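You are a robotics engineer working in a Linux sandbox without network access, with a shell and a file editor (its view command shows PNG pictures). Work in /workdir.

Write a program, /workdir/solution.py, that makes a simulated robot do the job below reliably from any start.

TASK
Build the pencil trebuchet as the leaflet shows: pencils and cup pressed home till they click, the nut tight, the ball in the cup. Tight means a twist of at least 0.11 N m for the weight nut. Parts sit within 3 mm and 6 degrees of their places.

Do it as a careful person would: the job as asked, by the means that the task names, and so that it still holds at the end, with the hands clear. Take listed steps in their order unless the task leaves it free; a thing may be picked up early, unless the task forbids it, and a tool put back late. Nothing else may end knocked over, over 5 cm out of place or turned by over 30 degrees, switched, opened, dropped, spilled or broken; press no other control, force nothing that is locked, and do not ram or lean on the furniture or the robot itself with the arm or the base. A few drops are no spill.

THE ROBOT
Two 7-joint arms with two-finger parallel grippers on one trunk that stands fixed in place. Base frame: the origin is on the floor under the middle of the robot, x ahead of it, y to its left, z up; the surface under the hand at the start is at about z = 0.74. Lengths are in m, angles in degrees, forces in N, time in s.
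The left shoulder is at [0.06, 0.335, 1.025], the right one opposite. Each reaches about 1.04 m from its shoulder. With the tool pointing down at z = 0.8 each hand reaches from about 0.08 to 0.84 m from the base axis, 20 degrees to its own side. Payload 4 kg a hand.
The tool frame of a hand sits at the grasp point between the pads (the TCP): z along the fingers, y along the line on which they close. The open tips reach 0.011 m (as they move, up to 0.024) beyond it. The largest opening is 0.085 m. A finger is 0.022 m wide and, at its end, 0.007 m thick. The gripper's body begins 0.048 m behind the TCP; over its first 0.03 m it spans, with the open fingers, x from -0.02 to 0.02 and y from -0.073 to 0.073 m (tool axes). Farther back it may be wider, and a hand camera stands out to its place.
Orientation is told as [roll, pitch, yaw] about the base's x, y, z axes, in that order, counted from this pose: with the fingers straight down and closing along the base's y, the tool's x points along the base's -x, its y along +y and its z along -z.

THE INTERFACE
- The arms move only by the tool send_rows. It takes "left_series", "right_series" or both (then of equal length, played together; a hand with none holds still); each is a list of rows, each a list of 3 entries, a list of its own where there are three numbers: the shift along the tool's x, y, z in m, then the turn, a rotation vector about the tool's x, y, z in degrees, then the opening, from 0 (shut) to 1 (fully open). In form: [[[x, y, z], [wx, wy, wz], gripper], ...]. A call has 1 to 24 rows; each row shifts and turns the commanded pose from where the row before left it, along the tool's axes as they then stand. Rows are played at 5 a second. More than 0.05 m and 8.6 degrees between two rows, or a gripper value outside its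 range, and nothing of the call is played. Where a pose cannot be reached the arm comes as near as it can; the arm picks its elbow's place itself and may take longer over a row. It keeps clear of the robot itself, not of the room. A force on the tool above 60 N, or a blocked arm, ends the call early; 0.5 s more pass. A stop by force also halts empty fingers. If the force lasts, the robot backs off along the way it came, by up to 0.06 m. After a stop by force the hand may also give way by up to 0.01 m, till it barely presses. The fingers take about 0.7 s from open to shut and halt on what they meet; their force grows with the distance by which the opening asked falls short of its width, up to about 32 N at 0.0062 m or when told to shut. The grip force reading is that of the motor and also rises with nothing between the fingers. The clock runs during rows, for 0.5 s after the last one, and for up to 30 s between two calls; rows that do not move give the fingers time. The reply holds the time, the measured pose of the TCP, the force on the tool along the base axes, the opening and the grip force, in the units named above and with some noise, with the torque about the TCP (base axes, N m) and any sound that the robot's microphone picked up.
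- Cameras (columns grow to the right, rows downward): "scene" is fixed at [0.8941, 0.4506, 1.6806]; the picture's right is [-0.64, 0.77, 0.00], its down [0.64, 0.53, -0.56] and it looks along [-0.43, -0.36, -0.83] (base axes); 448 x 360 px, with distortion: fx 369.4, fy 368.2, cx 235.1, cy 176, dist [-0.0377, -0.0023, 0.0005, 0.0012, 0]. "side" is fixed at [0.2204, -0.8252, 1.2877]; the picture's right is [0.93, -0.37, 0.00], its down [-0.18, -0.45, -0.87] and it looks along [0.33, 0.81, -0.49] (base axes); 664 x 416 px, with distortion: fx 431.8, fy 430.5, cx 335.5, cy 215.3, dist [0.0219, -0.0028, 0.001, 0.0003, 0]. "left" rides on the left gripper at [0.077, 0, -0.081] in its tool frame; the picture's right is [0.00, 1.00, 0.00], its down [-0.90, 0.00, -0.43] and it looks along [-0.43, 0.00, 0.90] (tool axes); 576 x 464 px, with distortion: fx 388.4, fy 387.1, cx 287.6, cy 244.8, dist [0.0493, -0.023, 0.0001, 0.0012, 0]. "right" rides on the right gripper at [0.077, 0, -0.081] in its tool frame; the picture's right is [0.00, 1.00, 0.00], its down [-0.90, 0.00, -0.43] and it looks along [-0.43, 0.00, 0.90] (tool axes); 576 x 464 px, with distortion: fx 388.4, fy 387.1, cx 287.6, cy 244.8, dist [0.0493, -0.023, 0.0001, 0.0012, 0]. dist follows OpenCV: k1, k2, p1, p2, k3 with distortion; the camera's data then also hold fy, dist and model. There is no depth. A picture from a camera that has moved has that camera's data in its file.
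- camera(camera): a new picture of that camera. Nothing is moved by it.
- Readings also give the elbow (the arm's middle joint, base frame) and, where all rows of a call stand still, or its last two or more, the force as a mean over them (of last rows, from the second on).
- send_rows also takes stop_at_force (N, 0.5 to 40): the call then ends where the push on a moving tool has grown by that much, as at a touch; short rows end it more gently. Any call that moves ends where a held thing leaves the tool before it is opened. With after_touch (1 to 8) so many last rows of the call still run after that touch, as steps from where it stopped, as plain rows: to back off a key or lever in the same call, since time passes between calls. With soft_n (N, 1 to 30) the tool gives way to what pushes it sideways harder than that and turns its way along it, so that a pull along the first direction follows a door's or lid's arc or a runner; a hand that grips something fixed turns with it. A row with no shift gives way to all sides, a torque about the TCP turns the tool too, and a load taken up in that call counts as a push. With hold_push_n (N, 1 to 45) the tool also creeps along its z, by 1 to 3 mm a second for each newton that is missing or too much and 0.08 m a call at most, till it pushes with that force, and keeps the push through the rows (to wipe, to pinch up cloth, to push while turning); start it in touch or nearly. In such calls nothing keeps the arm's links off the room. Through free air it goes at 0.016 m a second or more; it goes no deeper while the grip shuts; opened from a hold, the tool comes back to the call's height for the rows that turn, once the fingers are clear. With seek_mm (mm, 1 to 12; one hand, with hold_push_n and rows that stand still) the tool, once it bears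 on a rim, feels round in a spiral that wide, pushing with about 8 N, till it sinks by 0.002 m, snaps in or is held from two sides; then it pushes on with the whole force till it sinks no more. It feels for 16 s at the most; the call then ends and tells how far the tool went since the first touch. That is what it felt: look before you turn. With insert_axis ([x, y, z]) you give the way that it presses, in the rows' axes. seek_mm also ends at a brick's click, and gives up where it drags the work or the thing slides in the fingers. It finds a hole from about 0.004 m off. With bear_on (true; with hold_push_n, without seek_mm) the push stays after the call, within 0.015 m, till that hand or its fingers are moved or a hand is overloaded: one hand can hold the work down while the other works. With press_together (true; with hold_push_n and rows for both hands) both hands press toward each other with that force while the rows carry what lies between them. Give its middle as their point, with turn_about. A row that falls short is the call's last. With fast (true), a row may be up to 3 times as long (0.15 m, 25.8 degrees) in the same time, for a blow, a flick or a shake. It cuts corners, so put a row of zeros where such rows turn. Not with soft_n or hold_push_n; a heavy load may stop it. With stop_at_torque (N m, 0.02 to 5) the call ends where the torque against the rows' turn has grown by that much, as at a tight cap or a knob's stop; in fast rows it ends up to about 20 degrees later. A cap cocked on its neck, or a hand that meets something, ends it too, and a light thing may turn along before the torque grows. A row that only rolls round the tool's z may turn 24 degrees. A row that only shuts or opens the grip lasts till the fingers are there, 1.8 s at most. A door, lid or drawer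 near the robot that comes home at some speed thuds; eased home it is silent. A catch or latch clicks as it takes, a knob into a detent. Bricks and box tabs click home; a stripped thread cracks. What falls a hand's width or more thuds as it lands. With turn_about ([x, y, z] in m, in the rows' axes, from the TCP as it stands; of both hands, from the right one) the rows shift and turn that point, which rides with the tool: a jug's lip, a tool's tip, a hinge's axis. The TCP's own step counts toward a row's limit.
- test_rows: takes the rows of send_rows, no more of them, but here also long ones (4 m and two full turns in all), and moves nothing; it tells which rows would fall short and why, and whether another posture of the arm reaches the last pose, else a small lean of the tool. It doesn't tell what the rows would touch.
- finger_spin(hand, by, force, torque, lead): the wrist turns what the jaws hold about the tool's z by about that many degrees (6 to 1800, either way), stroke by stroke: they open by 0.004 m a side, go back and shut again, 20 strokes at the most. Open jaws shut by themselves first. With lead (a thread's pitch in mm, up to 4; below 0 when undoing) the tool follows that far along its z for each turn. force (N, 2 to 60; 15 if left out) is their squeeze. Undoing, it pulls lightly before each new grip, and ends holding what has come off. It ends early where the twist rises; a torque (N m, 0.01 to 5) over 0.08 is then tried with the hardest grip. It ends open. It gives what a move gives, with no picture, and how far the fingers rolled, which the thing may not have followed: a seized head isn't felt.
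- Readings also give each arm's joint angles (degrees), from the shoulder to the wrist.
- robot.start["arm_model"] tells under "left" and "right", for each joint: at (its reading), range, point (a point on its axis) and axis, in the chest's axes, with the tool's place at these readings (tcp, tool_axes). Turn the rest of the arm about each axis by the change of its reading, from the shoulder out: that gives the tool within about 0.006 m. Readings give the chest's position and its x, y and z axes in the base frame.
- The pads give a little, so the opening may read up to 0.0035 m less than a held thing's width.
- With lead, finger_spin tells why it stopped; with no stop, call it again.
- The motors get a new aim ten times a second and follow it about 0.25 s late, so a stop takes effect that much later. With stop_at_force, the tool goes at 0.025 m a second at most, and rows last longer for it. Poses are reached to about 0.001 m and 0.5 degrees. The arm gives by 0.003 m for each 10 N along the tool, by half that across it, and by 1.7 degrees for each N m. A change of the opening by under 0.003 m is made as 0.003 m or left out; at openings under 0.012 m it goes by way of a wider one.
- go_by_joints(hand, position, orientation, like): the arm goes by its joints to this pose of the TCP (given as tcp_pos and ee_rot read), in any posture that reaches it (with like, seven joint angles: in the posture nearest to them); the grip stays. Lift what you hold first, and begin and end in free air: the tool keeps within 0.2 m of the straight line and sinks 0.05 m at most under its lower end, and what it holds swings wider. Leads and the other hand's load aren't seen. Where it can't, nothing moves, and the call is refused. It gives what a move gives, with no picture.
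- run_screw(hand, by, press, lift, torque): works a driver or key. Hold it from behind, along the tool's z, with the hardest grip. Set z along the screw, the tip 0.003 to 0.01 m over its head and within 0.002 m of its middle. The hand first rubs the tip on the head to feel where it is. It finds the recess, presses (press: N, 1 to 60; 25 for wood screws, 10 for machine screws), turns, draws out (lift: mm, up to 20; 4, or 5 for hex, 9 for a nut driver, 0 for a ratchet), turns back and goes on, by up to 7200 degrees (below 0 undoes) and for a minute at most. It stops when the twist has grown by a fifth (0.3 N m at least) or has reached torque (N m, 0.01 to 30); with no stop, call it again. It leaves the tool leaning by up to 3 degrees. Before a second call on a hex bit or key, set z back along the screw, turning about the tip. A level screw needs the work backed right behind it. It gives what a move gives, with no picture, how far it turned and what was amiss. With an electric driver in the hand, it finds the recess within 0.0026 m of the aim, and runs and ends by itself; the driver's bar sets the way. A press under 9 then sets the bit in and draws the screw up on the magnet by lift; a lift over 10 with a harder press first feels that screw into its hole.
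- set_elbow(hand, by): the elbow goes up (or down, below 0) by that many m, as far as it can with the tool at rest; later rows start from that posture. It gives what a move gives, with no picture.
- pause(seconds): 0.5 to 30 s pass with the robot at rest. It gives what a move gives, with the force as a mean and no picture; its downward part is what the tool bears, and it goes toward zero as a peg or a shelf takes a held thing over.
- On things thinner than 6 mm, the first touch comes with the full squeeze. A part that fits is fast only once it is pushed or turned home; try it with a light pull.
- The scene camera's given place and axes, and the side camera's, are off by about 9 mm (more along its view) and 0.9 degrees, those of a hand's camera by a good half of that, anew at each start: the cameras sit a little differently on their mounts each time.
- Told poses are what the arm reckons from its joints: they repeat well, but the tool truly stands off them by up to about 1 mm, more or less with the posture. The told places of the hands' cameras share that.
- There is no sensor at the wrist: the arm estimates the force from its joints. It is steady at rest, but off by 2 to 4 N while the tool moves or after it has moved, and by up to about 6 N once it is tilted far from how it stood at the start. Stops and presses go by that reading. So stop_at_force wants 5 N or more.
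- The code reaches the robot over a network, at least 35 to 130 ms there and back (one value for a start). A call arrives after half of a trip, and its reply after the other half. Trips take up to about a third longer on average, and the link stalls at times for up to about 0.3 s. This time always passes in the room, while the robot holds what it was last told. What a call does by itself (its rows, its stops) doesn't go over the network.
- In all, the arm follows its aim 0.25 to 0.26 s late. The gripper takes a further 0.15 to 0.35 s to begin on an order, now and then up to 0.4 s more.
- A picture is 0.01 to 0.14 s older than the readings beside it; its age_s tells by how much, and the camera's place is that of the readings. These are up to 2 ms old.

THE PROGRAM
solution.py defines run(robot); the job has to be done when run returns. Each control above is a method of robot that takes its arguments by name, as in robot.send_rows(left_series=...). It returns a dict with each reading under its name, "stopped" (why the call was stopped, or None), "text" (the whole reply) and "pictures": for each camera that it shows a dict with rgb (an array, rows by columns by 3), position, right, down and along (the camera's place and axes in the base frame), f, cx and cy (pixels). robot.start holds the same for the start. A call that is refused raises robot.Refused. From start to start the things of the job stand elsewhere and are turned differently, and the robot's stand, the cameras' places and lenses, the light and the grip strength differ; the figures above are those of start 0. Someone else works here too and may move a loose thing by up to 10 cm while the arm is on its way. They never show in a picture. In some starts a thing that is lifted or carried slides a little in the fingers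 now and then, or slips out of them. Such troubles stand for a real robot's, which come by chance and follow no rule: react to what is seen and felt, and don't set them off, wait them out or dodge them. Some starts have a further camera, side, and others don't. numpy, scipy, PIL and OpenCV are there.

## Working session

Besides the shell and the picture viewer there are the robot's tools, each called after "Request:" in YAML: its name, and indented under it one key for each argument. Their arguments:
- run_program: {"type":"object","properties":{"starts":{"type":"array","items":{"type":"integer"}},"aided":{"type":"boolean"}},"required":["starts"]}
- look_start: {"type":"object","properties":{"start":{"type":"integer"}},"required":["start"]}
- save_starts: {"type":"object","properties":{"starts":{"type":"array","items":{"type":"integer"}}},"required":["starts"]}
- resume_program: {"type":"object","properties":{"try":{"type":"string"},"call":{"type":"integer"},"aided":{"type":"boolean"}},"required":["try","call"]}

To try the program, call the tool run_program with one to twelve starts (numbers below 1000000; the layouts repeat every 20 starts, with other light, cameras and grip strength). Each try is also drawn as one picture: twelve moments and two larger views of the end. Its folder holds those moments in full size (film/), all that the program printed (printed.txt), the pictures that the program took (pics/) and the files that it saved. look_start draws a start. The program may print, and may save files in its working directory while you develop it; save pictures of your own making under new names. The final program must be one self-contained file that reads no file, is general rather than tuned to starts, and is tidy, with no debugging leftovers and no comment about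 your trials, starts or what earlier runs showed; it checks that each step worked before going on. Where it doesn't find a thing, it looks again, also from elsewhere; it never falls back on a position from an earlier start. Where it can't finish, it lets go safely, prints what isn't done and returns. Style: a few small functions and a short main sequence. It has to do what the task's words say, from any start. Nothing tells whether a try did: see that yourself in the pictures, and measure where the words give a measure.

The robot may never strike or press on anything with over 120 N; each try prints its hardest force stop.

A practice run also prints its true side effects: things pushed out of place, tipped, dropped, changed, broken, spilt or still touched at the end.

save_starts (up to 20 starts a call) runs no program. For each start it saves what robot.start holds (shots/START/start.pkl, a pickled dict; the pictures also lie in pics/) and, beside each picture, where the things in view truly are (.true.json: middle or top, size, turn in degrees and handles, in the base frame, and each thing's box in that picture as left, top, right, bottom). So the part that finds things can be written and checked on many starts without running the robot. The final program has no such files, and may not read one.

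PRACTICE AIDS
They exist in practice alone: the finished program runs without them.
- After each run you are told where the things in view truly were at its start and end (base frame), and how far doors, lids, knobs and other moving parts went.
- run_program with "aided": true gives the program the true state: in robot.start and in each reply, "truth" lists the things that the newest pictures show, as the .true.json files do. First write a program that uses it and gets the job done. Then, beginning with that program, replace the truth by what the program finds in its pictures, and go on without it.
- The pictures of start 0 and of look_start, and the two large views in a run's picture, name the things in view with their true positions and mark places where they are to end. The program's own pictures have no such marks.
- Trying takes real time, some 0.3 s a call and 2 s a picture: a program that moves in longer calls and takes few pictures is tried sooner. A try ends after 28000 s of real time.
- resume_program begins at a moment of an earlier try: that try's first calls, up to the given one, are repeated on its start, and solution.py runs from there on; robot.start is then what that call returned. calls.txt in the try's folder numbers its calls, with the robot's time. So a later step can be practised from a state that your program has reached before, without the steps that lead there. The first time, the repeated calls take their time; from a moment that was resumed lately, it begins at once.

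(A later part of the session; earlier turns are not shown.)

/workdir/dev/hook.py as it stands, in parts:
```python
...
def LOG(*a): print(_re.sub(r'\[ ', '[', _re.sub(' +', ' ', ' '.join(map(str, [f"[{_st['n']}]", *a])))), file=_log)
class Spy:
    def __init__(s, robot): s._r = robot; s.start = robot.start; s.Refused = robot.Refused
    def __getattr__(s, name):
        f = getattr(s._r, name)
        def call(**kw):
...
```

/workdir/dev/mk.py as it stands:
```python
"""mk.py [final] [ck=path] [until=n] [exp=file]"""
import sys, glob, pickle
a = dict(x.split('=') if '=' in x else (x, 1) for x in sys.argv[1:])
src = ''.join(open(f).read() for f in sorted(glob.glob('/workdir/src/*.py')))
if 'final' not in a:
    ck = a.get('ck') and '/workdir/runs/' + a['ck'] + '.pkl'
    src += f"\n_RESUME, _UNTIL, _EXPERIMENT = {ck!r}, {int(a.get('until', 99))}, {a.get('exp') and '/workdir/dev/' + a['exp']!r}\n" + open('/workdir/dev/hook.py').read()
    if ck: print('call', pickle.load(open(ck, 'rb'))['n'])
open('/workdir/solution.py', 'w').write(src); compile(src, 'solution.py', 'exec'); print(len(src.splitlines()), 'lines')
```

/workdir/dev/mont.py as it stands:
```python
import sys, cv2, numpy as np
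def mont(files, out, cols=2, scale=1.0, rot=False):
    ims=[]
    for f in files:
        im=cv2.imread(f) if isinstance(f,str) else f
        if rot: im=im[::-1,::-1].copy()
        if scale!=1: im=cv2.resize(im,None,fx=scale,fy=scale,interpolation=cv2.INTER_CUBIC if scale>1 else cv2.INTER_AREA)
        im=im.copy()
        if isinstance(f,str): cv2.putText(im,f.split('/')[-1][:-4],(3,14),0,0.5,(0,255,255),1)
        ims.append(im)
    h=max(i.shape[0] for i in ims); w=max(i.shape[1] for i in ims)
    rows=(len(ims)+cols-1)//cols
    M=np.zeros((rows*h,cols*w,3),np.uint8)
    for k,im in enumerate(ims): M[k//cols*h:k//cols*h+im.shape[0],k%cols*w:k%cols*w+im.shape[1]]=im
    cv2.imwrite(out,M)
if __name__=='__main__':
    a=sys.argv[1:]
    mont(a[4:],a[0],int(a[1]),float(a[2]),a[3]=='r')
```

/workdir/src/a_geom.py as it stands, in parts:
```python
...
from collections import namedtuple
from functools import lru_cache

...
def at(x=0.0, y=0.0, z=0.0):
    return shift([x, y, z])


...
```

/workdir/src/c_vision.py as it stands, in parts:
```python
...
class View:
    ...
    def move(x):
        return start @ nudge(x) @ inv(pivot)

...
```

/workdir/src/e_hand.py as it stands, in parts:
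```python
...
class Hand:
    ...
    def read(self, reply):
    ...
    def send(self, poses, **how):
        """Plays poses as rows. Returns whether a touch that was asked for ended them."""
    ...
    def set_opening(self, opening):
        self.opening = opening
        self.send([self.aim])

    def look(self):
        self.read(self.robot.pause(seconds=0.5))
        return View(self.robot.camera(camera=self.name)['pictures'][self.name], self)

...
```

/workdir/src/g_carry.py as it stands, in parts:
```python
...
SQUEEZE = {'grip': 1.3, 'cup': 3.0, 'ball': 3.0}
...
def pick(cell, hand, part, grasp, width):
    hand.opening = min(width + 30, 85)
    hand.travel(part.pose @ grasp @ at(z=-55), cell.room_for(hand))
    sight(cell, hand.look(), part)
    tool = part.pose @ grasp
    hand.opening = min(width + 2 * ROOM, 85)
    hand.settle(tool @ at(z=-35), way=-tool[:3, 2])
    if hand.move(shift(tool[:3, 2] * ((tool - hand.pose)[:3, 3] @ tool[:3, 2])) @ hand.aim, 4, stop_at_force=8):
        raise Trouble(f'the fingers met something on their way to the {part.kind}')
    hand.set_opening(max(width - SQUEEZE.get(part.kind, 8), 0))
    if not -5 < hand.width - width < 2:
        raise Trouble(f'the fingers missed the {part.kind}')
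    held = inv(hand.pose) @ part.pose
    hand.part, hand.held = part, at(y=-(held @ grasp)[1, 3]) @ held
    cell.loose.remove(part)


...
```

Request:
run_program:
  starts: [20]

```text
start 20: the program ran to its end; ended at 421 s after 261 calls; force stops 0; side effects: none; picture: runs/019_start20/film.png
truly, at the start (base frame, m): trebuchet base middle [0.521, 0.041, 0.751], turned -89.0 degrees; pencil grip middle [0.389, 0.226, 0.766], turned -56.0 degrees; pencil grip middle [0.34, 0.142, 0.757], turned 161.0 degrees; pencil grip middle [0.316, 0.202, 0.757], turned 176.0 degrees; pencil grip middle [0.48, 0.436, 0.757], turned 170.0 degrees; cross brace middle [0.488, 0.328, 0.762], turned 0.0 degrees; bearing block middle [0.652, 0.129, 0.759], turned 4.0 degrees; cross brace middle [0.433, 0.328, 0.762], turned 0.0 degrees; bearing block middle [0.397, -0.06, 0.759], turned 68.0 degrees; red prop middle [0.61, -0.323, 0.835], turned -90.0 degrees; throwing arm middle [0.496, -0.193, 0.79], turned 0.0 degrees; steel weight middle [0.403, -0.407, 0.744], turned 69.0 degrees; steel weight middle [0.615, -0.155, 0.753], turned 89.0 degrees; steel weight middle [0.329, -0.051, 0.744], turned -77.0 degrees; cork ball middle [0.41, 0.063, 0.751], turned 79.0 degrees; green pencil middle [0.615, 0.376, 0.838], turned -90.0 degrees
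truly, at the end (base frame, m): trebuchet base middle [0.521, 0.041, 0.751], turned -89.0 degrees; pencil grip middle [0.563, 0.065, 0.779], turned -33.0 degrees; pencil grip middle [0.479, 0.015, 0.779], turned 131.0 degrees; pencil grip middle [0.316, 0.202, 0.757], turned 176.0 degrees; pencil grip middle [0.479, 0.063, 0.779], turned 95.0 degrees; cross brace middle [0.488, 0.328, 0.762], turned 0.0 degrees; bearing block middle [0.652, 0.129, 0.759], turned 4.0 degrees; cross brace middle [0.433, 0.328, 0.762], turned 0.0 degrees; bearing block middle [0.397, -0.06, 0.759], turned 68.0 degrees; red prop middle [0.61, -0.323, 0.835], turned -90.0 degrees; throwing arm middle [0.496, -0.193, 0.79], turned 0.0 degrees; steel weight middle [0.403, -0.407, 0.744], turned 69.0 degrees; steel weight middle [0.615, -0.155, 0.753], turned 89.0 degrees; steel weight middle [0.329, -0.051, 0.744], turned -77.0 degrees; cork ball middle [0.41, 0.063, 0.751], turned 79.0 degrees; green pencil middle [0.564, 0.017, 0.834], turned -119.0 degrees
<run_path>.Trouble: a part slipped out of the fingers
step 7 calls 261 t 420.9 cpu 34
```

```bash
cd /workdir/runs; grep -B8 -A1 TROUBLE 019_start20/log.txt | cut -c1-220; grep -h -E "send [lr]1 .* w1[4-7]\.[0-9] g" 01[5-9]_start*/log.txt | cut -c1-200 | head -50; grep -h -o -E "\|.*" 01[3-9]_start*/log.txt | sort | uniq -c | sort -rn | head -20
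```

```text
[254] locate 0254_l grip 1 merit 0.77 at [316. 202.3 757. ] d [0.5 0.1 -0. ] rot [0. 0. -0.]
[255] send l5 [329.6 207.7 821.7] r[0. -15.2 -165.2] F[0.5 1.7 2.5] w23.5 g0.1 | 
[256] send l4 [328.8 205.3 821.6] r[0. -15.2 -165.2] F[-0.1 0.6 2.2] w23.5 g0.0 | 
[257] send l4 [330.2 206.9 821.7] r[0. -15.2 -165.2] F[1.1 -0.6 1.6] w23.5 g0.0 | 
[258] send l4 [329.5 205.4 821.3] r[0. -15.2 -165.2] F[0.2 0.4 2.9] w23.5 g0.1 | 
[259] send l9 force=8 [320.6 203.1 788.2] r[0. -15.3 -165.2] F[-0.3 -0.5 2.8] w23.5 g0.1 | 
[260] send l1 [321. 203. 788.6] r[0. -15.3 -165.2] F[-0.2 0.2 1.8] w13.2 g25.8 | 
[261] send l21 [322.3 202.5 802.3] r[0.1 -15.2 -164.6] F[-1.3 0.9 -0.1] w15.2 g0.1 q[17 31 0 123 -12 39 -22] | stopped in row 3 (left hand): the held thing left the tool; the commanded pose is now the measured one
[261] TROUBLE a part slipped out of the fingers
[261] Traceback (most recent call last):
[212] send r1 [340.5 141.8 776.8] r[0. -0.2 -150.3] F[-0.3 -0.5 -0.2] w14.0 g6.5 | 
[210] send r1 [340.3 141.7 777.5] r[0.1 -0.3 -150.1] F[-0.3 0.5 0.4] w15.2 g2.8 | 
[229] send l1 [480.1 435.7 777.1] r[-0.1 -0.2 -149.9] F[0.2 0.1 2. ] w15.2 g1.5 | 
[248] send r1 [389. 225.8 787.1] r[0. -0.2 -150.1] F[-0.2 -0.9 0.2] w15.2 g2.0 | 
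[269] send r1 [316. 202.2 778.2] r[-0.1 0.1 -149.8] F[0.6 -0.2 0.2] w15.2 g1.5 | 
[369] send r1 [608.8 -323.6 924.3] r[-0.4 -0.6 -150.2] F[-0.1 0. -0.1] w17.5 g22.2 | 
[110] send l1 [377.8 88.8 912.6] r[-0.2 -0.4 178.2] F[0.3 0. 1.4] w16.8 g0.1 | 
[134] send l1 [463.4 85. 911.1] r[-0.4 -0.2 178. ] F[-0.6 0.4 1.5] w16.8 g0.0 | 
[111] send l1 [522.6 46. 911.6] r[0.1 -0.2 -164.9] F[-0.9 0.2 0.2] w16.6 g0.0 | 
[134] send l1 [609.3 45.5 911.7] r[-0.2 -0.7 -165.1] F[1.4 -0.3 0.1] w16.6 g0.1 | 
[156] send l1 [524.8 -2.8 911.6] r[-0.1 -0.4 -179.6] F[-1.8 0.6 0.3] w16.6 g0.2 | 
[182] send l1 [609.9 -1.7 912.6] r[0.1 -0.6 179.6] F[-1. -0.2 0. ] w16.6 g0.0 | 
[193] send l1 [629.5 340.4 793.5] r[-0.2 0.1 179.5] F[-0.1 -0.5 1.1] w15.7 g1.2 | 
[213] send l1 [679.4 79. 784.9] r[-0.3 0. -149.8] F[-1.2 -4. -0.6] w15.4 g1.3 | 
[233] send l1 [722.8 123.7 788.4] r[0.1 -14.9 -74.9] F[-2.2 0.6 0.3] w15.4 g1.6 | 
[111] send l1 [479.1 63.2 911.6] r[-0.1 0.1 -178.7] F[0.3 -0.9 2.2] w17.3 g0.0 | 
[134] send l1 [564.5 64.9 912.6] r[-0.1 0.1 -179.1] F[-0.2 0.9 2.1] w17.3 g0.1 | 
[154] send l1 [479.7 15.8 910.8] r[0. 0. -179.2] F[1.1 0.4 1.2] w17.3 g0.0 | 
[178] send l1 [564.3 17.6 912.1] r[0. 0.1 -179.1] F[1.4 1.7 -1. ] w17.3 g0.0 | 
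[188] send l1 [480.7 436.5 785.1] r[-0.1 0. -150. ] F[-2.1 1.7 1.9] w14.9 g2.2 | 
[209] send l1 [389.9 226.3 794.1] r[0.1 0. -150.4] F[-0.7 0.3 2. ] w15.1 g2.1 | 
[230] send r1 [340.6 141.7 784.2] r[0.2 -0.2 -150.1] F[2.3 2.3 -1.1] w15.1 g2.1 | 
[249] send l1 [320.7 203.7 787.5] r[-0.1 -15.2 -165.1] F[-1.1 -1.1 3.1] w16.8 g0.1 | stopped in row 1 (left hand): the held thing left the tool; the commanded pose is now the measured one
[112] send l1 [480.2 62.4 912.1] r[-0.3 -0.1 -163.4] F[-0.6 0.3 0.5] w16.8 g0.1 | 
[135] send l1 [563.4 64.5 911.9] r[-0.1 -0.1 -178.7] F[0. 0.3 0.1] w16.8 g0.0 | 
[159] send l1 [479.8 15.3 911.3] r[-0.1 0.4 -178.6] F[-0.2 -0.7 0.8] w16.8 g0.0 | 
[186] send l1 [565.1 16.6 911.3] r[0. 0.3 -178.7] F[-0.9 -0.3 0.1] w16.8 g0.1 | 
[198] send l1 [480.8 436.6 784.3] r[0. 0. -149.7] F[0.6 0. 2.2] w15.5 g1.4 | 
[217] send l1 [389. 226.2 793.8] r[0. -0.2 -150.3] F[-0.1 0.1 3. ] w15.2 g2.4 | 
[238] send r1 [340.7 141.9 784.8] r[-0.1 -0.1 -150.1] F[-0.4 -0.1 0.2] w15.2 g2.3 | 
    781 | 
     64 | left joints allow a turn about the tool's z of: [260.0, -190.0]
     26 | left hand out of reach, approached as far as the arm can: row 1
     21 | right hand out of reach, approached as far as the arm can: row 1
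     18 | heard: snap
     13 | left joints allow a turn about the tool's z of: [240.0, -180.0]
     10 | left joints allow a turn about the tool's z of: [230.0, -180.0]
      9 | left joints allow a turn about the tool's z of: [250.0, -180.0]
      7 | left joints allow a turn about the tool's z of: [270.0, -130.0]
      6 | left joints allow a turn about the tool's z of: [240.0, -170.0]
      6 | left joints allow a turn about the tool's z of: [230.0, -190.0]
      4 | left joints allow a turn about the tool's z of: [170.0, -360.0]
      3 | stopped in row 9 (left hand): ; 
      3 | left joints allow a turn about the tool's z of: [250.0, -170.0]
      2 | right joints allow a turn about the tool's z of: [270.0, -130.0]
      2 | left joints allow a turn about the tool's z of: [280.0, -130.0]
      2 | left joints allow a turn about the tool's z of: [270.0, -90.0]
      2 | heard: thud
      1 | stopped in row 7 (right hand): ; 
      1 | stopped in row 5 (left hand): the held thing left the tool; the commanded pose is now the measured one
```

```bash
cd /workdir/runs; ls 019_start20/pics | tail -5; ls 019_start20/film; python3 ../dev/mont.py /tmp/m.png 2 0.6 n 019_start20/o0254_l.jpg 018_start40/o0244_l.jpg; tail -5 019_start20/calls.txt | cut -c1-400
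```

```text
278_right.png
288_right.json
288_right.png
292_left.json
292_left.png
00_0s.png
01_24s.png
02_46s.png
03_74s.png
04_96s.png
05_113s.png
06_158s.png
07_191s.png
08_238s.png
09_299s.png
10_354s.png
11_421s.png
257 415.2 s send_rows
258 416.5 s send_rows
259 418.9 s send_rows
260 420.0 s send_rows
261 420.9 s send_rows
```

View /tmp/m.png

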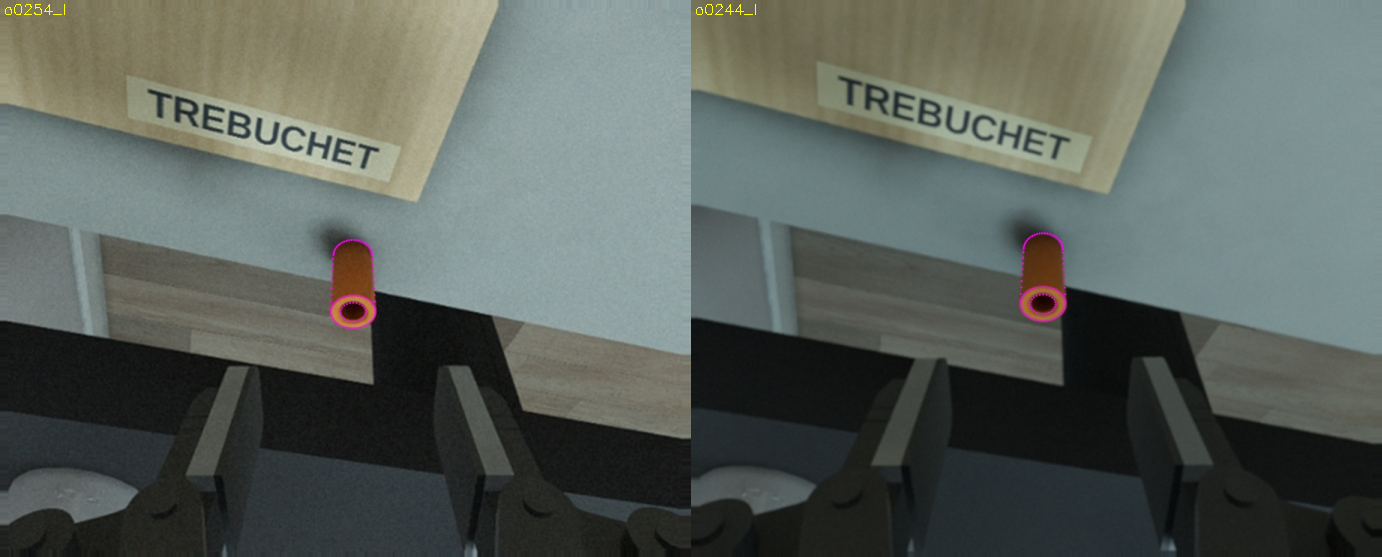

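```bash
cd /workdir; cat dev/e1.py; cat > dev/e2.py <<'EOF'
def experiment(cell):
    h = cell.left
    h.read(h.robot.start); h.aim = h.pose; h.opening = 23.8
    v = h.look()
    for w in (19, 14.5):
        h.set_opening(w); h.look()
    h.send([h.aim]*3)
    h.move(at(z=20) @ h.aim, 4); h.look()
EOF
python3 dev/mk.py ck=019_start20/ck07 exp=e2.py
```

```text
def experiment(cell):
    h = cell.left; H = cell.heights()
    T = at(480, 64, 950) @ turn(Z, 180) @ DOWN
    h.travel(T, H)
    def rep(tag):
        e = inv(T) @ h.pose
        LOG('E', tag, 'aim', h.aim[:3, 3] - T[:3, 3], 'err', h.pose[:3, 3] - h.aim[:3, 3], 'rot', rotvec(h.pose @ inv(h.aim)), 'q', h.joints)
    h.move(at(z=-20) @ h.aim, 5); rep('down'); LOG(repr(h.said))
    for i in range(4): h.read(h.robot.pause(seconds=0.5)); rep('pause')
    for d, n in ((0.25 * X, 8), (-0.25 * X, 10), (0.25 * Y, 8), (-0.25 * Y, 10), (-Z, 8)):
        for i in range(n): h.move(shift(d) @ h.aim); rep('step')
    for i in range(4): h.send([h.aim]); rep('zero')
    for d in (0 * X, 0.5 * X, -0.5 * X, 0.5 * Y, 0 * X):
        A = h.aim
        h.send([at(z=6) @ shift(d) @ A, at(z=6) @ shift(d) @ A] + [at(z=k) @ shift(d) @ A for k in (4, 2, 0)]); rep('hop')
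call 250
1245 lines
```

Request:
resume_program:
  try: "019_start20"
  call: 259

```text
start 20: the program ran to its end; ended at 425 s after 9 calls; force stops 0; side effects: tb grip2 is still touched; picture: runs/020_start20/film.png
truly, at the start (base frame, m): trebuchet base middle [0.521, 0.041, 0.751], turned -89.0 degrees; pencil grip middle [0.389, 0.226, 0.766], turned -56.0 degrees; pencil grip middle [0.34, 0.142, 0.757], turned 161.0 degrees; pencil grip middle [0.316, 0.202, 0.757], turned 176.0 degrees; pencil grip middle [0.48, 0.436, 0.757], turned 170.0 degrees; cross brace middle [0.488, 0.328, 0.762], turned 0.0 degrees; bearing block middle [0.652, 0.129, 0.759], turned 4.0 degrees; cross brace middle [0.433, 0.328, 0.762], turned 0.0 degrees; bearing block middle [0.397, -0.06, 0.759], turned 68.0 degrees; red prop middle [0.61, -0.323, 0.835], turned -90.0 degrees; throwing arm middle [0.496, -0.193, 0.79], turned 0.0 degrees; steel weight middle [0.403, -0.407, 0.744], turned 69.0 degrees; steel weight middle [0.615, -0.155, 0.753], turned 89.0 degrees; steel weight middle [0.329, -0.051, 0.744], turned -77.0 degrees; cork ball middle [0.41, 0.063, 0.751], turned 79.0 degrees; green pencil middle [0.615, 0.376, 0.838], turned -90.0 degrees
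truly, at the end (base frame, m): trebuchet base middle [0.521, 0.041, 0.751], turned -89.0 degrees; pencil grip middle [0.563, 0.065, 0.779], turned -33.0 degrees; pencil grip middle [0.479, 0.015, 0.779], turned 131.0 degrees; pencil grip middle [0.316, 0.202, 0.757], turned 176.0 degrees; pencil grip middle [0.479, 0.063, 0.779], turned 95.0 degrees; cross brace middle [0.488, 0.328, 0.762], turned 0.0 degrees; bearing block middle [0.652, 0.129, 0.759], turned 4.0 degrees; cross brace middle [0.433, 0.328, 0.762], turned 0.0 degrees; bearing block middle [0.397, -0.06, 0.759], turned 68.0 degrees; red prop middle [0.61, -0.323, 0.835], turned -90.0 degrees; throwing arm middle [0.496, -0.193, 0.79], turned 0.0 degrees; steel weight middle [0.403, -0.407, 0.744], turned 69.0 degrees; steel weight middle [0.615, -0.155, 0.753], turned 89.0 degrees; steel weight middle [0.329, -0.051, 0.744], turned -77.0 degrees; cork ball middle [0.41, 0.063, 0.751], turned 79.0 degrees; green pencil middle [0.564, 0.017, 0.834], turned -119.0 degrees
<run_path>.Trouble: a part slipped out of the fingers
step None calls 259 t 424.9 cpu 1
```

```bash
cd /workdir/runs/020_start20; cut -c1-220 log.txt | head -12; ls v*.png; python3 - <<'EOF'
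import cv2,glob,numpy as np
ims=[cv2.resize(cv2.imread(f)[230:464,170:410],None,fx=2,fy=2,interpolation=cv2.INTER_CUBIC) for f in sorted(glob.glob('v*.png'))]
cv2.imwrite('/tmp/m.png',np.hstack(ims))
EOF
```

```text
[253] send l1 [321. 203.3 788.5] r[0.1 -15.2 -165.2] F[-0.3 -0.4 2.7] w18.7 g0.0 | 
[256] send l1 [321. 203.4 788.6] r[0.1 -15.2 -165.2] F[-0.2 -0.3 2.9] w13.2 g21.0 | 
[259] send l3 [321.1 203.4 788.7] r[0.1 -15.2 -165.2] F[0.1 -0.2 2.4] w15.5 g2.0 | stopped in row 1 (left hand): the held thing left the tool; the commanded pose is now the measured one
[259] TROUBLE a part slipped out of the fingers
[259] Traceback (most recent call last):
 File "solution.py", line 1241, in run
 if _EXPERIMENT: exec(open(_EXPERIMENT).read(), globals()); experiment(Cell(robot))
 ~~~~~~~~~~^^^^^^^^^^^^^
 File "<string>", line 7, in experiment
 File "solution.py", line 647, in send
 raise Trouble('a part slipped out of the fingers' if 'left the tool' in stopped else f'the {self.name} arm was held up')
<run_path>.Trouble: a part slipped out of the fingers
v0252_l.png
v0255_l.png
v0258_l.png
```

View /tmp/m.png

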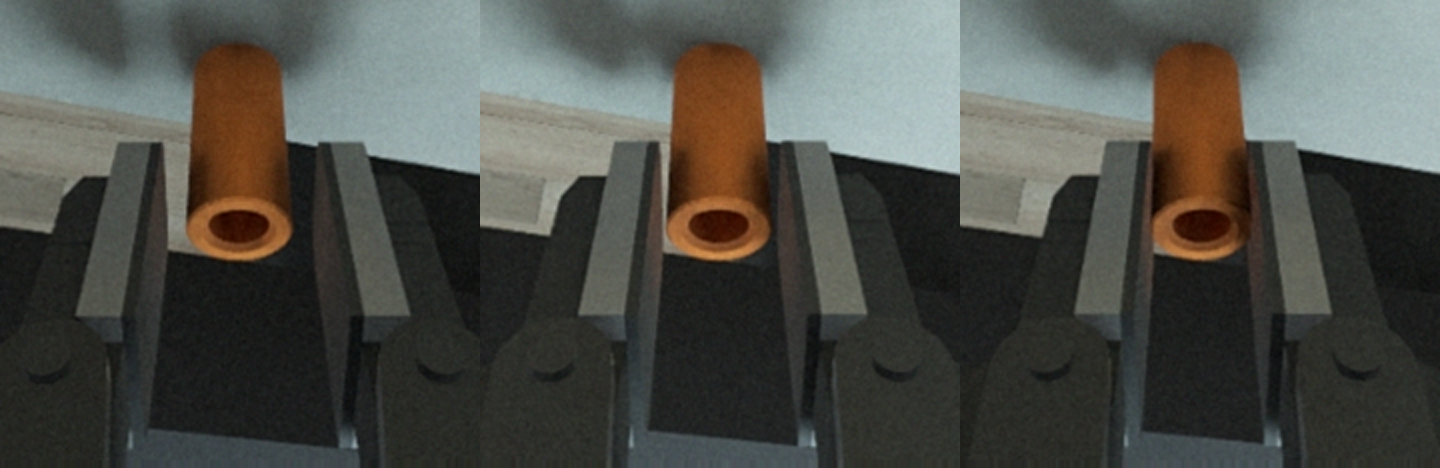

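```bash
cd /workdir/runs; for r in 013_start20 014_start20 015_start20; do echo "## $r"; awk '/step 4 grip/{p=1} p' $r/log.txt | grep -v -E "^ |loose" | cut -c1-200 | head -24; done; grep -n "SQUEEZE =" 01[345]_start20/solution.py
```

```text
## 013_start20
## 014_start20
## 015_start20
013_start20/solution.py:826:SQUEEZE = {'grip': 3.0, 'cup': 3.0, 'ball': 3.0}
014_start20/solution.py:826:SQUEEZE = {'grip': 3.0, 'cup': 3.0, 'ball': 3.0}
015_start20/solution.py:827:SQUEEZE = {'grip': 3.0, 'cup': 3.0, 'ball': 3.0}
```

```bash
cd /workdir/runs; grep -l "w14.0 g6.5" */log.txt; f=$(grep -l "w14.0 g6.5" */log.txt); grep -B3 -A16 "w14.0 g6.5" $f | cut -c1-200; grep -h -E "step [4-7] " 01[3-6]*/log.txt; grep -n "SQUEEZE =" 01[67]_start20/solution.py
```

```text
015_start20/log.txt
[209] send r4 [340.2 141.8 812.4] r[0.1 -0.2 -150.3] F[-0.3 0.6 0.4] w24.5 g0.2 | 
[210] send r4 [340.3 142.1 812.2] r[0.1 -0.2 -150.3] F[-0.2 0.1 -0.4] w24.5 g0.1 | 
[211] send r9 force=8 [340.4 142.1 777. ] r[0.1 -0.1 -150.3] F[-0.3 -0.6 -0.6] w24.5 g0.0 | 
[212] send r1 [340.5 141.8 776.8] r[0. -0.2 -150.3] F[-0.3 -0.5 -0.2] w14.0 g6.5 | 
[213] send r14 [479.6 62.9 980.7] r[0.1 -0.4 -179.3] F[0.7 0.3 -0.7] w14.5 g6.1 q[62 43 42 62 -27 84 -25] | 
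[215] locate 0215_r grip 1 merit 0.52 at [478.8 62.5 960.8] d [-0.5 -0.5 -0.2] rot [-0.1 0.9 0. ]
[215] locate 0215_r pencil 1 merit 0.49 at [479.4 63.7 905.1] d [0.7 0.1 0. ] rot [-0. 0. 0.]
[216] send r5 [481.1 63.5 960.5] r[0. 0.3 -179.3] F[0.2 0.6 -0.2] w14.5 g7.0 | 
[217] send r4 [479.5 64.8 962.4] r[0. 0.4 -179.3] F[0.7 1.3 -0.8] w14.5 g6.5 | 
[218] send r4 [480.2 63.8 961.9] r[0. 0.3 -179.3] F[0.9 -0.1 0.1] w14.5 g6.1 | 
[219] send r4 [479.6 64.2 962.3] r[0. 0.3 -179.3] F[0.5 0.2 0.3] w14.5 g6.5 | 
[220] send r19 force=6 [480.4 64.3 955.3] r[0. 0.3 -179.3] F[-0.2 -0.5 -0.6] w15.5 g11.2 | stopped in row 4 (right hand): ; 
[220] TROUBLE missed
[220] Traceback (most recent call last):
 File "solution.py", line 1153, in run
 else: _run(robot)
 ~~~~^^^^^^^
 File "solution.py", line 1069, in run
 do_step(cell, step)
 ~~~~~~~^^^^^^^^^^^^
[201] ===== step 4 cpu 4
[201] ===== step 4 cpu 0
[220] ===== step 5 cpu 1
[238] ===== step 6 cpu 2
[260] ===== step 7 cpu 3
016_start20/solution.py:828:SQUEEZE = {'grip': 1.3, 'cup': 3.0, 'ball': 3.0}
017_start20/solution.py:828:SQUEEZE = {'grip': 1.3, 'cup': 3.0, 'ball': 3.0}
```

```bash
cd /workdir/runs; python3 -c "
import cv2
im=cv2.imread('018_start25/film.png'); print(im.shape); h=im.shape[0]; cv2.imwrite('/tmp/m.png',im[int(h*0.55):])"; grep -E "w7\.[0-9] g" 018_start25/log.txt | cut -c1-200 | head -8
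```

```text
(1000, 1280, 3)
[97] send l1 [513.6 270. 917. ] r[0. -0.1 -150. ] F[-0.1 0.4 1.6] w7.2 g44.1 | 
[98] send l16 [376.8 75.4 937.2] r[0.2 0. 178.1] F[1. -0.1 2.5] w7.2 g43.8 q[37 20 -2 103 1 56 -37] | 
[101] send l5 [378.9 89.5 932.6] r[-0.4 -0.8 178.1] F[0. -0.4 1.1] w7.2 g44.8 | 
[102] send l4 [378.8 87.7 932.7] r[-0.4 -0.8 178.1] F[-0.2 0.1 1.2] w7.2 g44.2 | 
[103] send l4 [379.4 88.5 932.5] r[-0.4 -0.8 178.2] F[-0.7 -0.5 1.3] w7.2 g44.1 | 
[104] send l4 [379.1 88.4 932.9] r[-0.4 -0.8 178.2] F[0.2 0.7 0.8] w7.2 g44.2 | 
[105] send l7 force=6 [379.1 88.3 917.6] r[-0.4 -0.8 178.1] F[-0.4 0.5 1.6] w7.2 g43.9 | 
[106] send l5 force=6 [379.1 88.3 913.5] r[-0.4 -0.8 178.1] F[0.1 0.8 4.9] w7.2 g44.2 | 
```

View /tmp/m.png

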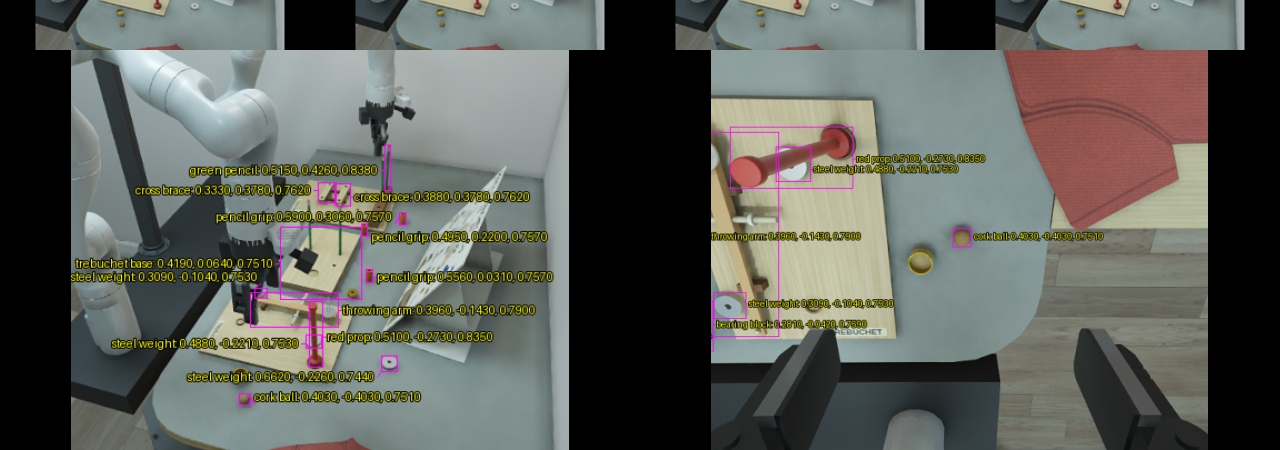

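```bash
cd /workdir/runs; ls 018_start25/pics | tail -8; python3 -c "
import cv2,numpy as np
im=cv2.imread('018_start25/film/11_243s.png'); print(im.shape)
a=cv2.resize(im[40:220,170:360],None,fx=4,fy=4,interpolation=cv2.INTER_CUBIC); cv2.imwrite('/tmp/m.png',a)"
```

```text
141_left.json
141_left.png
150_left.json
150_left.png
164_left.json
164_left.png
167_left.json
167_left.png
(400, 640, 3)
```

View /tmp/m.png

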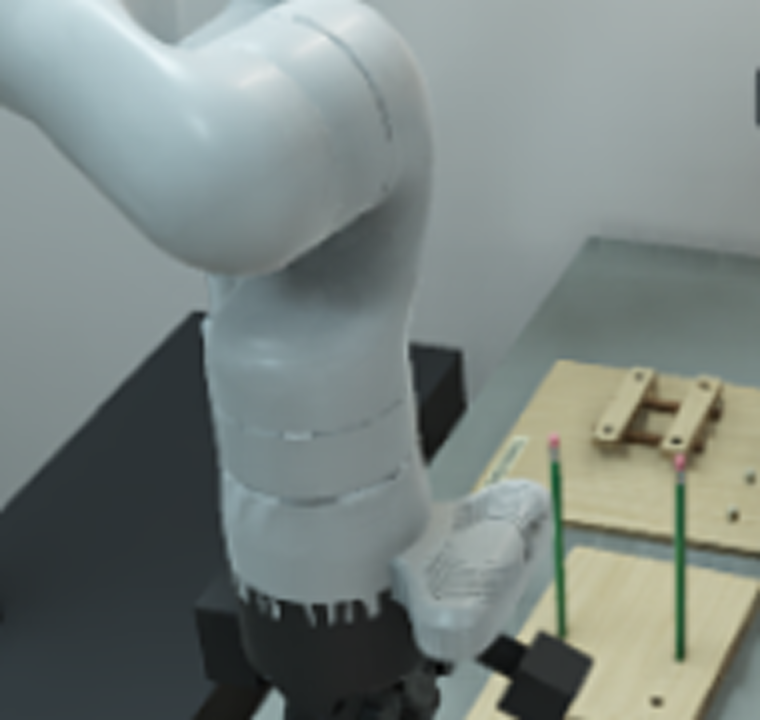

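```bash
cd /workdir/runs; python3 -c "
import cv2,numpy as np
im=cv2.imread('018_start25/film/11_243s.png')
a=cv2.resize(im[70:210,310:460],None,fx=4,fy=4,interpolation=cv2.INTER_CUBIC); cv2.imwrite('/tmp/m.png',a)"
```

```text
(no output)
```

View /tmp/m.png

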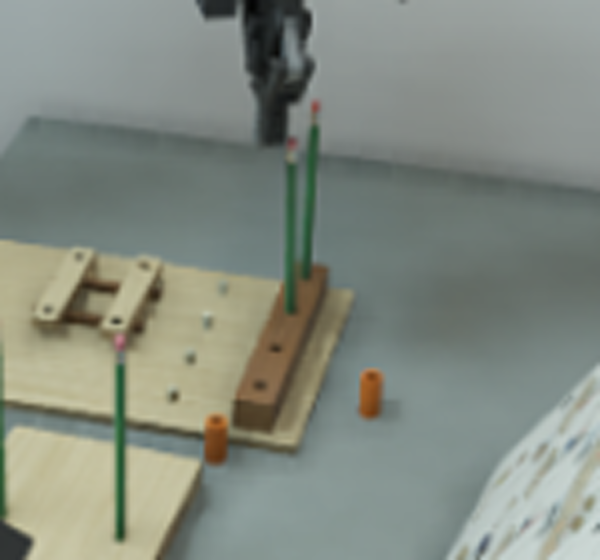

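```bash
cd /workdir; cat > dev/e2.py <<'EOF'
def experiment(cell):
    h = cell.left
    h.read(h.robot.start); h.aim = A = h.pose; h.opening = 23.8
    def tr(f, *a):
        try: f(*a)
        except Trouble: pass
    for w in (14.5, 15.0, 13.5, 12.5, 14.5):
        LOG('--- ask', w)
        for i in range(4): tr(h.set_opening, w)
        tr(h.move, at(z=3) @ A, 3); tr(h.move, A, 3)
        tr(h.set_opening, 23.8)
EOF
python3 dev/mk.py ck=019_start20/ck07 exp=e2.py
```

```text
call 250
1245 lines
```

Request:
resume_program:
  try: "019_start20"
  call: 259

```text
start 20: the program ran to its end; ended at 450 s after 35 calls; force stops 0; side effects: none; picture: runs/021_start20/film.png
truly, at the start (base frame, m): trebuchet base middle [0.521, 0.041, 0.751], turned -89.0 degrees; pencil grip middle [0.389, 0.226, 0.766], turned -56.0 degrees; pencil grip middle [0.34, 0.142, 0.757], turned 161.0 degrees; pencil grip middle [0.316, 0.202, 0.757], turned 176.0 degrees; pencil grip middle [0.48, 0.436, 0.757], turned 170.0 degrees; cross brace middle [0.488, 0.328, 0.762], turned 0.0 degrees; bearing block middle [0.652, 0.129, 0.759], turned 4.0 degrees; cross brace middle [0.433, 0.328, 0.762], turned 0.0 degrees; bearing block middle [0.397, -0.06, 0.759], turned 68.0 degrees; red prop middle [0.61, -0.323, 0.835], turned -90.0 degrees; throwing arm middle [0.496, -0.193, 0.79], turned 0.0 degrees; steel weight middle [0.403, -0.407, 0.744], turned 69.0 degrees; steel weight middle [0.615, -0.155, 0.753], turned 89.0 degrees; steel weight middle [0.329, -0.051, 0.744], turned -77.0 degrees; cork ball middle [0.41, 0.063, 0.751], turned 79.0 degrees; green pencil middle [0.615, 0.376, 0.838], turned -90.0 degrees
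truly, at the end (base frame, m): trebuchet base middle [0.521, 0.041, 0.751], turned -89.0 degrees; pencil grip middle [0.563, 0.065, 0.779], turned -33.0 degrees; pencil grip middle [0.479, 0.015, 0.779], turned 131.0 degrees; pencil grip middle [0.315, 0.202, 0.757], turned 176.0 degrees; pencil grip middle [0.479, 0.063, 0.779], turned 95.0 degrees; cross brace middle [0.488, 0.328, 0.762], turned 0.0 degrees; bearing block middle [0.652, 0.129, 0.759], turned 4.0 degrees; cross brace middle [0.433, 0.328, 0.762], turned 0.0 degrees; bearing block middle [0.397, -0.06, 0.759], turned 68.0 degrees; red prop middle [0.61, -0.323, 0.835], turned -90.0 degrees; throwing arm middle [0.496, -0.193, 0.79], turned 0.0 degrees; steel weight middle [0.403, -0.407, 0.744], turned 69.0 degrees; steel weight middle [0.615, -0.155, 0.753], turned 89.0 degrees; steel weight middle [0.329, -0.051, 0.744], turned -77.0 degrees; cork ball middle [0.41, 0.063, 0.751], turned 79.0 degrees; green pencil middle [0.564, 0.017, 0.834], turned -119.0 degrees
step None calls 285 t 449.7 cpu 1
```

```bash
cd /workdir/runs; cut -c1-220 021_start20/log.txt | sed -E 's/r\[[^]]*\] //' | grep -v TROUBLE
```

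```text
[250] --- ask 14.5
[251] send l1 [321.1 203.2 788.8] F[-0.2 0.2 1.8] w13.2 g25.6 | 
[252] send l1 [321.2 203.1 788.7] F[0.2 0.3 1.3] w15.2 g0.3 | stopped in row 1 (left hand): the held thing left the tool; the commanded pose is now the measured one
[253] send l1 [321.2 203.1 788.7] F[0.2 0.3 1.3] w15.5 g1.7 | 
[254] send l1 [321.2 203.1 788.7] F[0.2 0.3 1.3] w15.5 g1.5 | 
[255] send l1 [321.1 202.9 791.8] F[-0.1 0.7 1.4] w15.5 g1.3 | 
[256] send l1 [320.8 203.2 788.9] F[0.4 0.1 1.8] w15.5 g1.3 | 
[257] send l1 [320.8 203.2 788.9] F[0.4 0.2 1.8] w23.5 g0.1 | 
[257] --- ask 15.0
[258] send l1 [320.8 203.2 788.9] F[0.5 0.1 1.8] w15.5 g1.3 | 
[259] send l1 [320.8 203.2 788.9] F[0.4 0.1 1.8] w15.5 g1.3 | 
[260] send l1 [320.8 203.2 788.9] F[0.4 0.2 1.8] w16.0 g0.7 | 
[261] send l1 [320.8 203.2 788.9] F[0.4 0.1 1.8] w16.0 g0.8 | 
[262] send l1 [321. 203.2 790.8] F[-0.6 0.2 0.3] w16.0 g1.4 | 
[263] send l1 [320.8 203.2 788.6] F[-0.5 0. 1.4] w16.0 g0.6 | 
[264] send l1 [320.8 203.1 788.6] F[-0.6 0.1 1.4] w23.5 g0.0 | 
[264] --- ask 13.5
[265] send l1 [320.8 203.1 788.6] F[-0.5 0. 1.3] w14.5 g5.7 | 
[266] send l1 [320.7 203. 787.9] F[-0.9 -0.6 2.2] w15.2 g6.0 | stopped in row 1 (left hand): the held thing left the tool; the commanded pose is now the measured one
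[267] send l1 [320.7 203. 788. ] F[-0.9 -0.5 2.2] w14.7 g4.5 | 
[268] send l1 [320.7 203. 788. ] F[-0.9 -0.6 2.2] w14.7 g4.6 | 
[269] send l2 [320.9 202.8 791.8] F[-0.5 0.5 0.1] w14.7 g5.0 | 
[270] send l1 [320.7 202.9 788.4] F[0.3 0.3 0.8] w14.7 g4.8 | 
[271] send l1 [320.7 202.9 788.5] F[0.3 0.3 0.9] w23.5 g0.2 | 
[271] --- ask 12.5
[272] send l1 [320.7 203. 788.6] F[0.2 0.2 1.3] w14.5 g6.4 | 
[273] send l1 [320.7 203. 788.6] F[0.2 0.3 1.2] w14.5 g6.0 | 
[274] send l1 [320.7 202.9 788.6] F[0.2 0.2 1.2] w14.5 g6.2 | 
[275] send l1 [320.7 202.9 788.6] F[0.2 0.2 1.2] w14.5 g5.2 | 
[276] send l1 [320.9 202.8 791.3] F[0.2 0.2 1.2] w14.5 g6.2 | 
[277] send l1 [320.9 202.6 788.7] F[-0.5 0.2 4.5] w14.5 g5.6 | 
[278] send l1 [320.8 202.6 788.6] F[-0.5 0.2 2.5] w24.0 g0.0 | 
[278] --- ask 14.5
[279] send l1 [320.9 202.6 788.7] F[-0.6 0.1 2.6] w15.2 g3.1 | 
[280] send l1 [320.9 202.6 788.7] F[-0.5 0.1 2.7] w15.2 g2.9 | 
[281] send l1 [320.8 202.6 788.7] F[-0.5 0.2 2.6] w15.2 g2.4 | 
[282] send l1 [320.8 202.6 788.7] F[-0.5 0.2 2.7] w15.2 g3.2 | 
[283] send l1 [321.3 203.6 791. ] F[0. 0.2 0.7] w15.2 g2.9 | 
[284] send l1 [320.8 203.7 788.5] F[0.5 -1. 2.8] w15.2 g3.0 | 
[285] send l1 [320.6 203.7 788.5] F[0.2 -0.6 2.7] w24.0 g0.0 | 
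```

```bash
cd /workdir; python3 - <<'EOF'
import re
p='src/e_hand.py'; s=open(p).read()
s=s.replace('''    def look(self):
''','''    def squeeze(self, opening):
        """Closes the fingers till they are at rest. On a soft part they may lose their touch and find it again."""
        for _ in range(5):
            before = self.width
            with suppress(Trouble):
                self.set_opening(opening)
                if abs(self.width - before) < 0.4:
                    return

    def look(self):
''')
open(p,'w').write(s)
p='src/a_geom.py'; s=open(p).read()
s=s.replace('from functools import lru_cache','from contextlib import suppress\nfrom functools import lru_cache')
open(p,'w').write(s)
p='src/g_carry.py'; s=open(p).read()
s=s.replace('hand.set_opening(max(width - SQUEEZE','hand.squeeze(max(width - SQUEEZE')
open(p,'w').write(s)
EOF
python3 dev/mk.py ck=019_start20/ck07
cat > dev/lg.sh <<'EOF'
#!/bin/bash
# lg.sh run [from-step] : compact log
awk -v s="===== step ${2:-0} " 'index($0,s){p=1} p' /workdir/runs/$1*/log.txt | grep -v -E "loose|^ " | sed -E 's/ q\[[^]]*\]//; s/stopped in row ([0-9]+) \([a-z]+ hand\): /STOP\1 /' | cut -c1-${W:-260} | grep -v -E "${HIDE:-\] send [lr][0-9]+ \[.*\| $}"
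EOF
chmod +x dev/lg.sh
```

```text
call 250
1255 lines
```

Request:
resume_program:
  try: "019_start20"
  call: 250

```text
start 20: the program ran to its end; ended at 1076 s after 291 calls; force stops 1, the hardest at 60 N; side effects: tb nut is still touched; tb cup is still touched; picture: runs/022_start20/film.png
truly, at the start (base frame, m): trebuchet base middle [0.521, 0.041, 0.751], turned -89.0 degrees; pencil grip middle [0.389, 0.226, 0.766], turned -56.0 degrees; pencil grip middle [0.34, 0.142, 0.757], turned 161.0 degrees; pencil grip middle [0.316, 0.202, 0.757], turned 176.0 degrees; pencil grip middle [0.48, 0.436, 0.757], turned 170.0 degrees; cross brace middle [0.488, 0.328, 0.762], turned 0.0 degrees; bearing block middle [0.652, 0.129, 0.759], turned 4.0 degrees; cross brace middle [0.433, 0.328, 0.762], turned 0.0 degrees; bearing block middle [0.397, -0.06, 0.759], turned 68.0 degrees; red prop middle [0.61, -0.323, 0.835], turned -90.0 degrees; throwing arm middle [0.496, -0.193, 0.79], turned 0.0 degrees; steel weight middle [0.403, -0.407, 0.744], turned 69.0 degrees; steel weight middle [0.615, -0.155, 0.753], turned 89.0 degrees; steel weight middle [0.329, -0.051, 0.744], turned -77.0 degrees; cork ball middle [0.41, 0.063, 0.751], turned 79.0 degrees; green pencil middle [0.615, 0.376, 0.838], turned -90.0 degrees
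truly, at the end (base frame, m): trebuchet base middle [0.521, 0.041, 0.751], turned -89.0 degrees; pencil grip middle [0.563, 0.065, 0.779], turned -33.0 degrees; pencil grip middle [0.48, 0.016, 0.779], turned 131.0 degrees; pencil grip middle [0.564, 0.018, 0.779], turned -12.0 degrees; pencil grip middle [0.479, 0.064, 0.779], turned 95.0 degrees; cross brace middle [0.522, 0.017, 0.801], turned 91.0 degrees; bearing block middle [0.564, 0.042, 0.923], turned -89.0 degrees; cross brace middle [0.521, 0.065, 0.802], turned 91.0 degrees; bearing block middle [0.479, 0.041, 0.923], turned 91.0 degrees; red prop middle [0.523, -0.029, 0.841], turned -58.0 degrees; throwing arm middle [0.524, 0.076, 0.956], turned -89.0 degrees; steel weight middle [0.525, -0.029, 0.964], turned 112.0 degrees; steel weight middle [0.526, -0.028, 0.946], turned 106.0 degrees; steel weight middle [0.525, -0.029, 0.955], turned -61.0 degrees; cork ball middle [0.41, 0.063, 0.751], turned 79.0 degrees; green pencil middle [0.564, 0.018, 0.834], turned -119.0 degrees
<run_path>.Trouble: the left arm was held up
step 18 calls 541 t 1076.3 cpu 15
```

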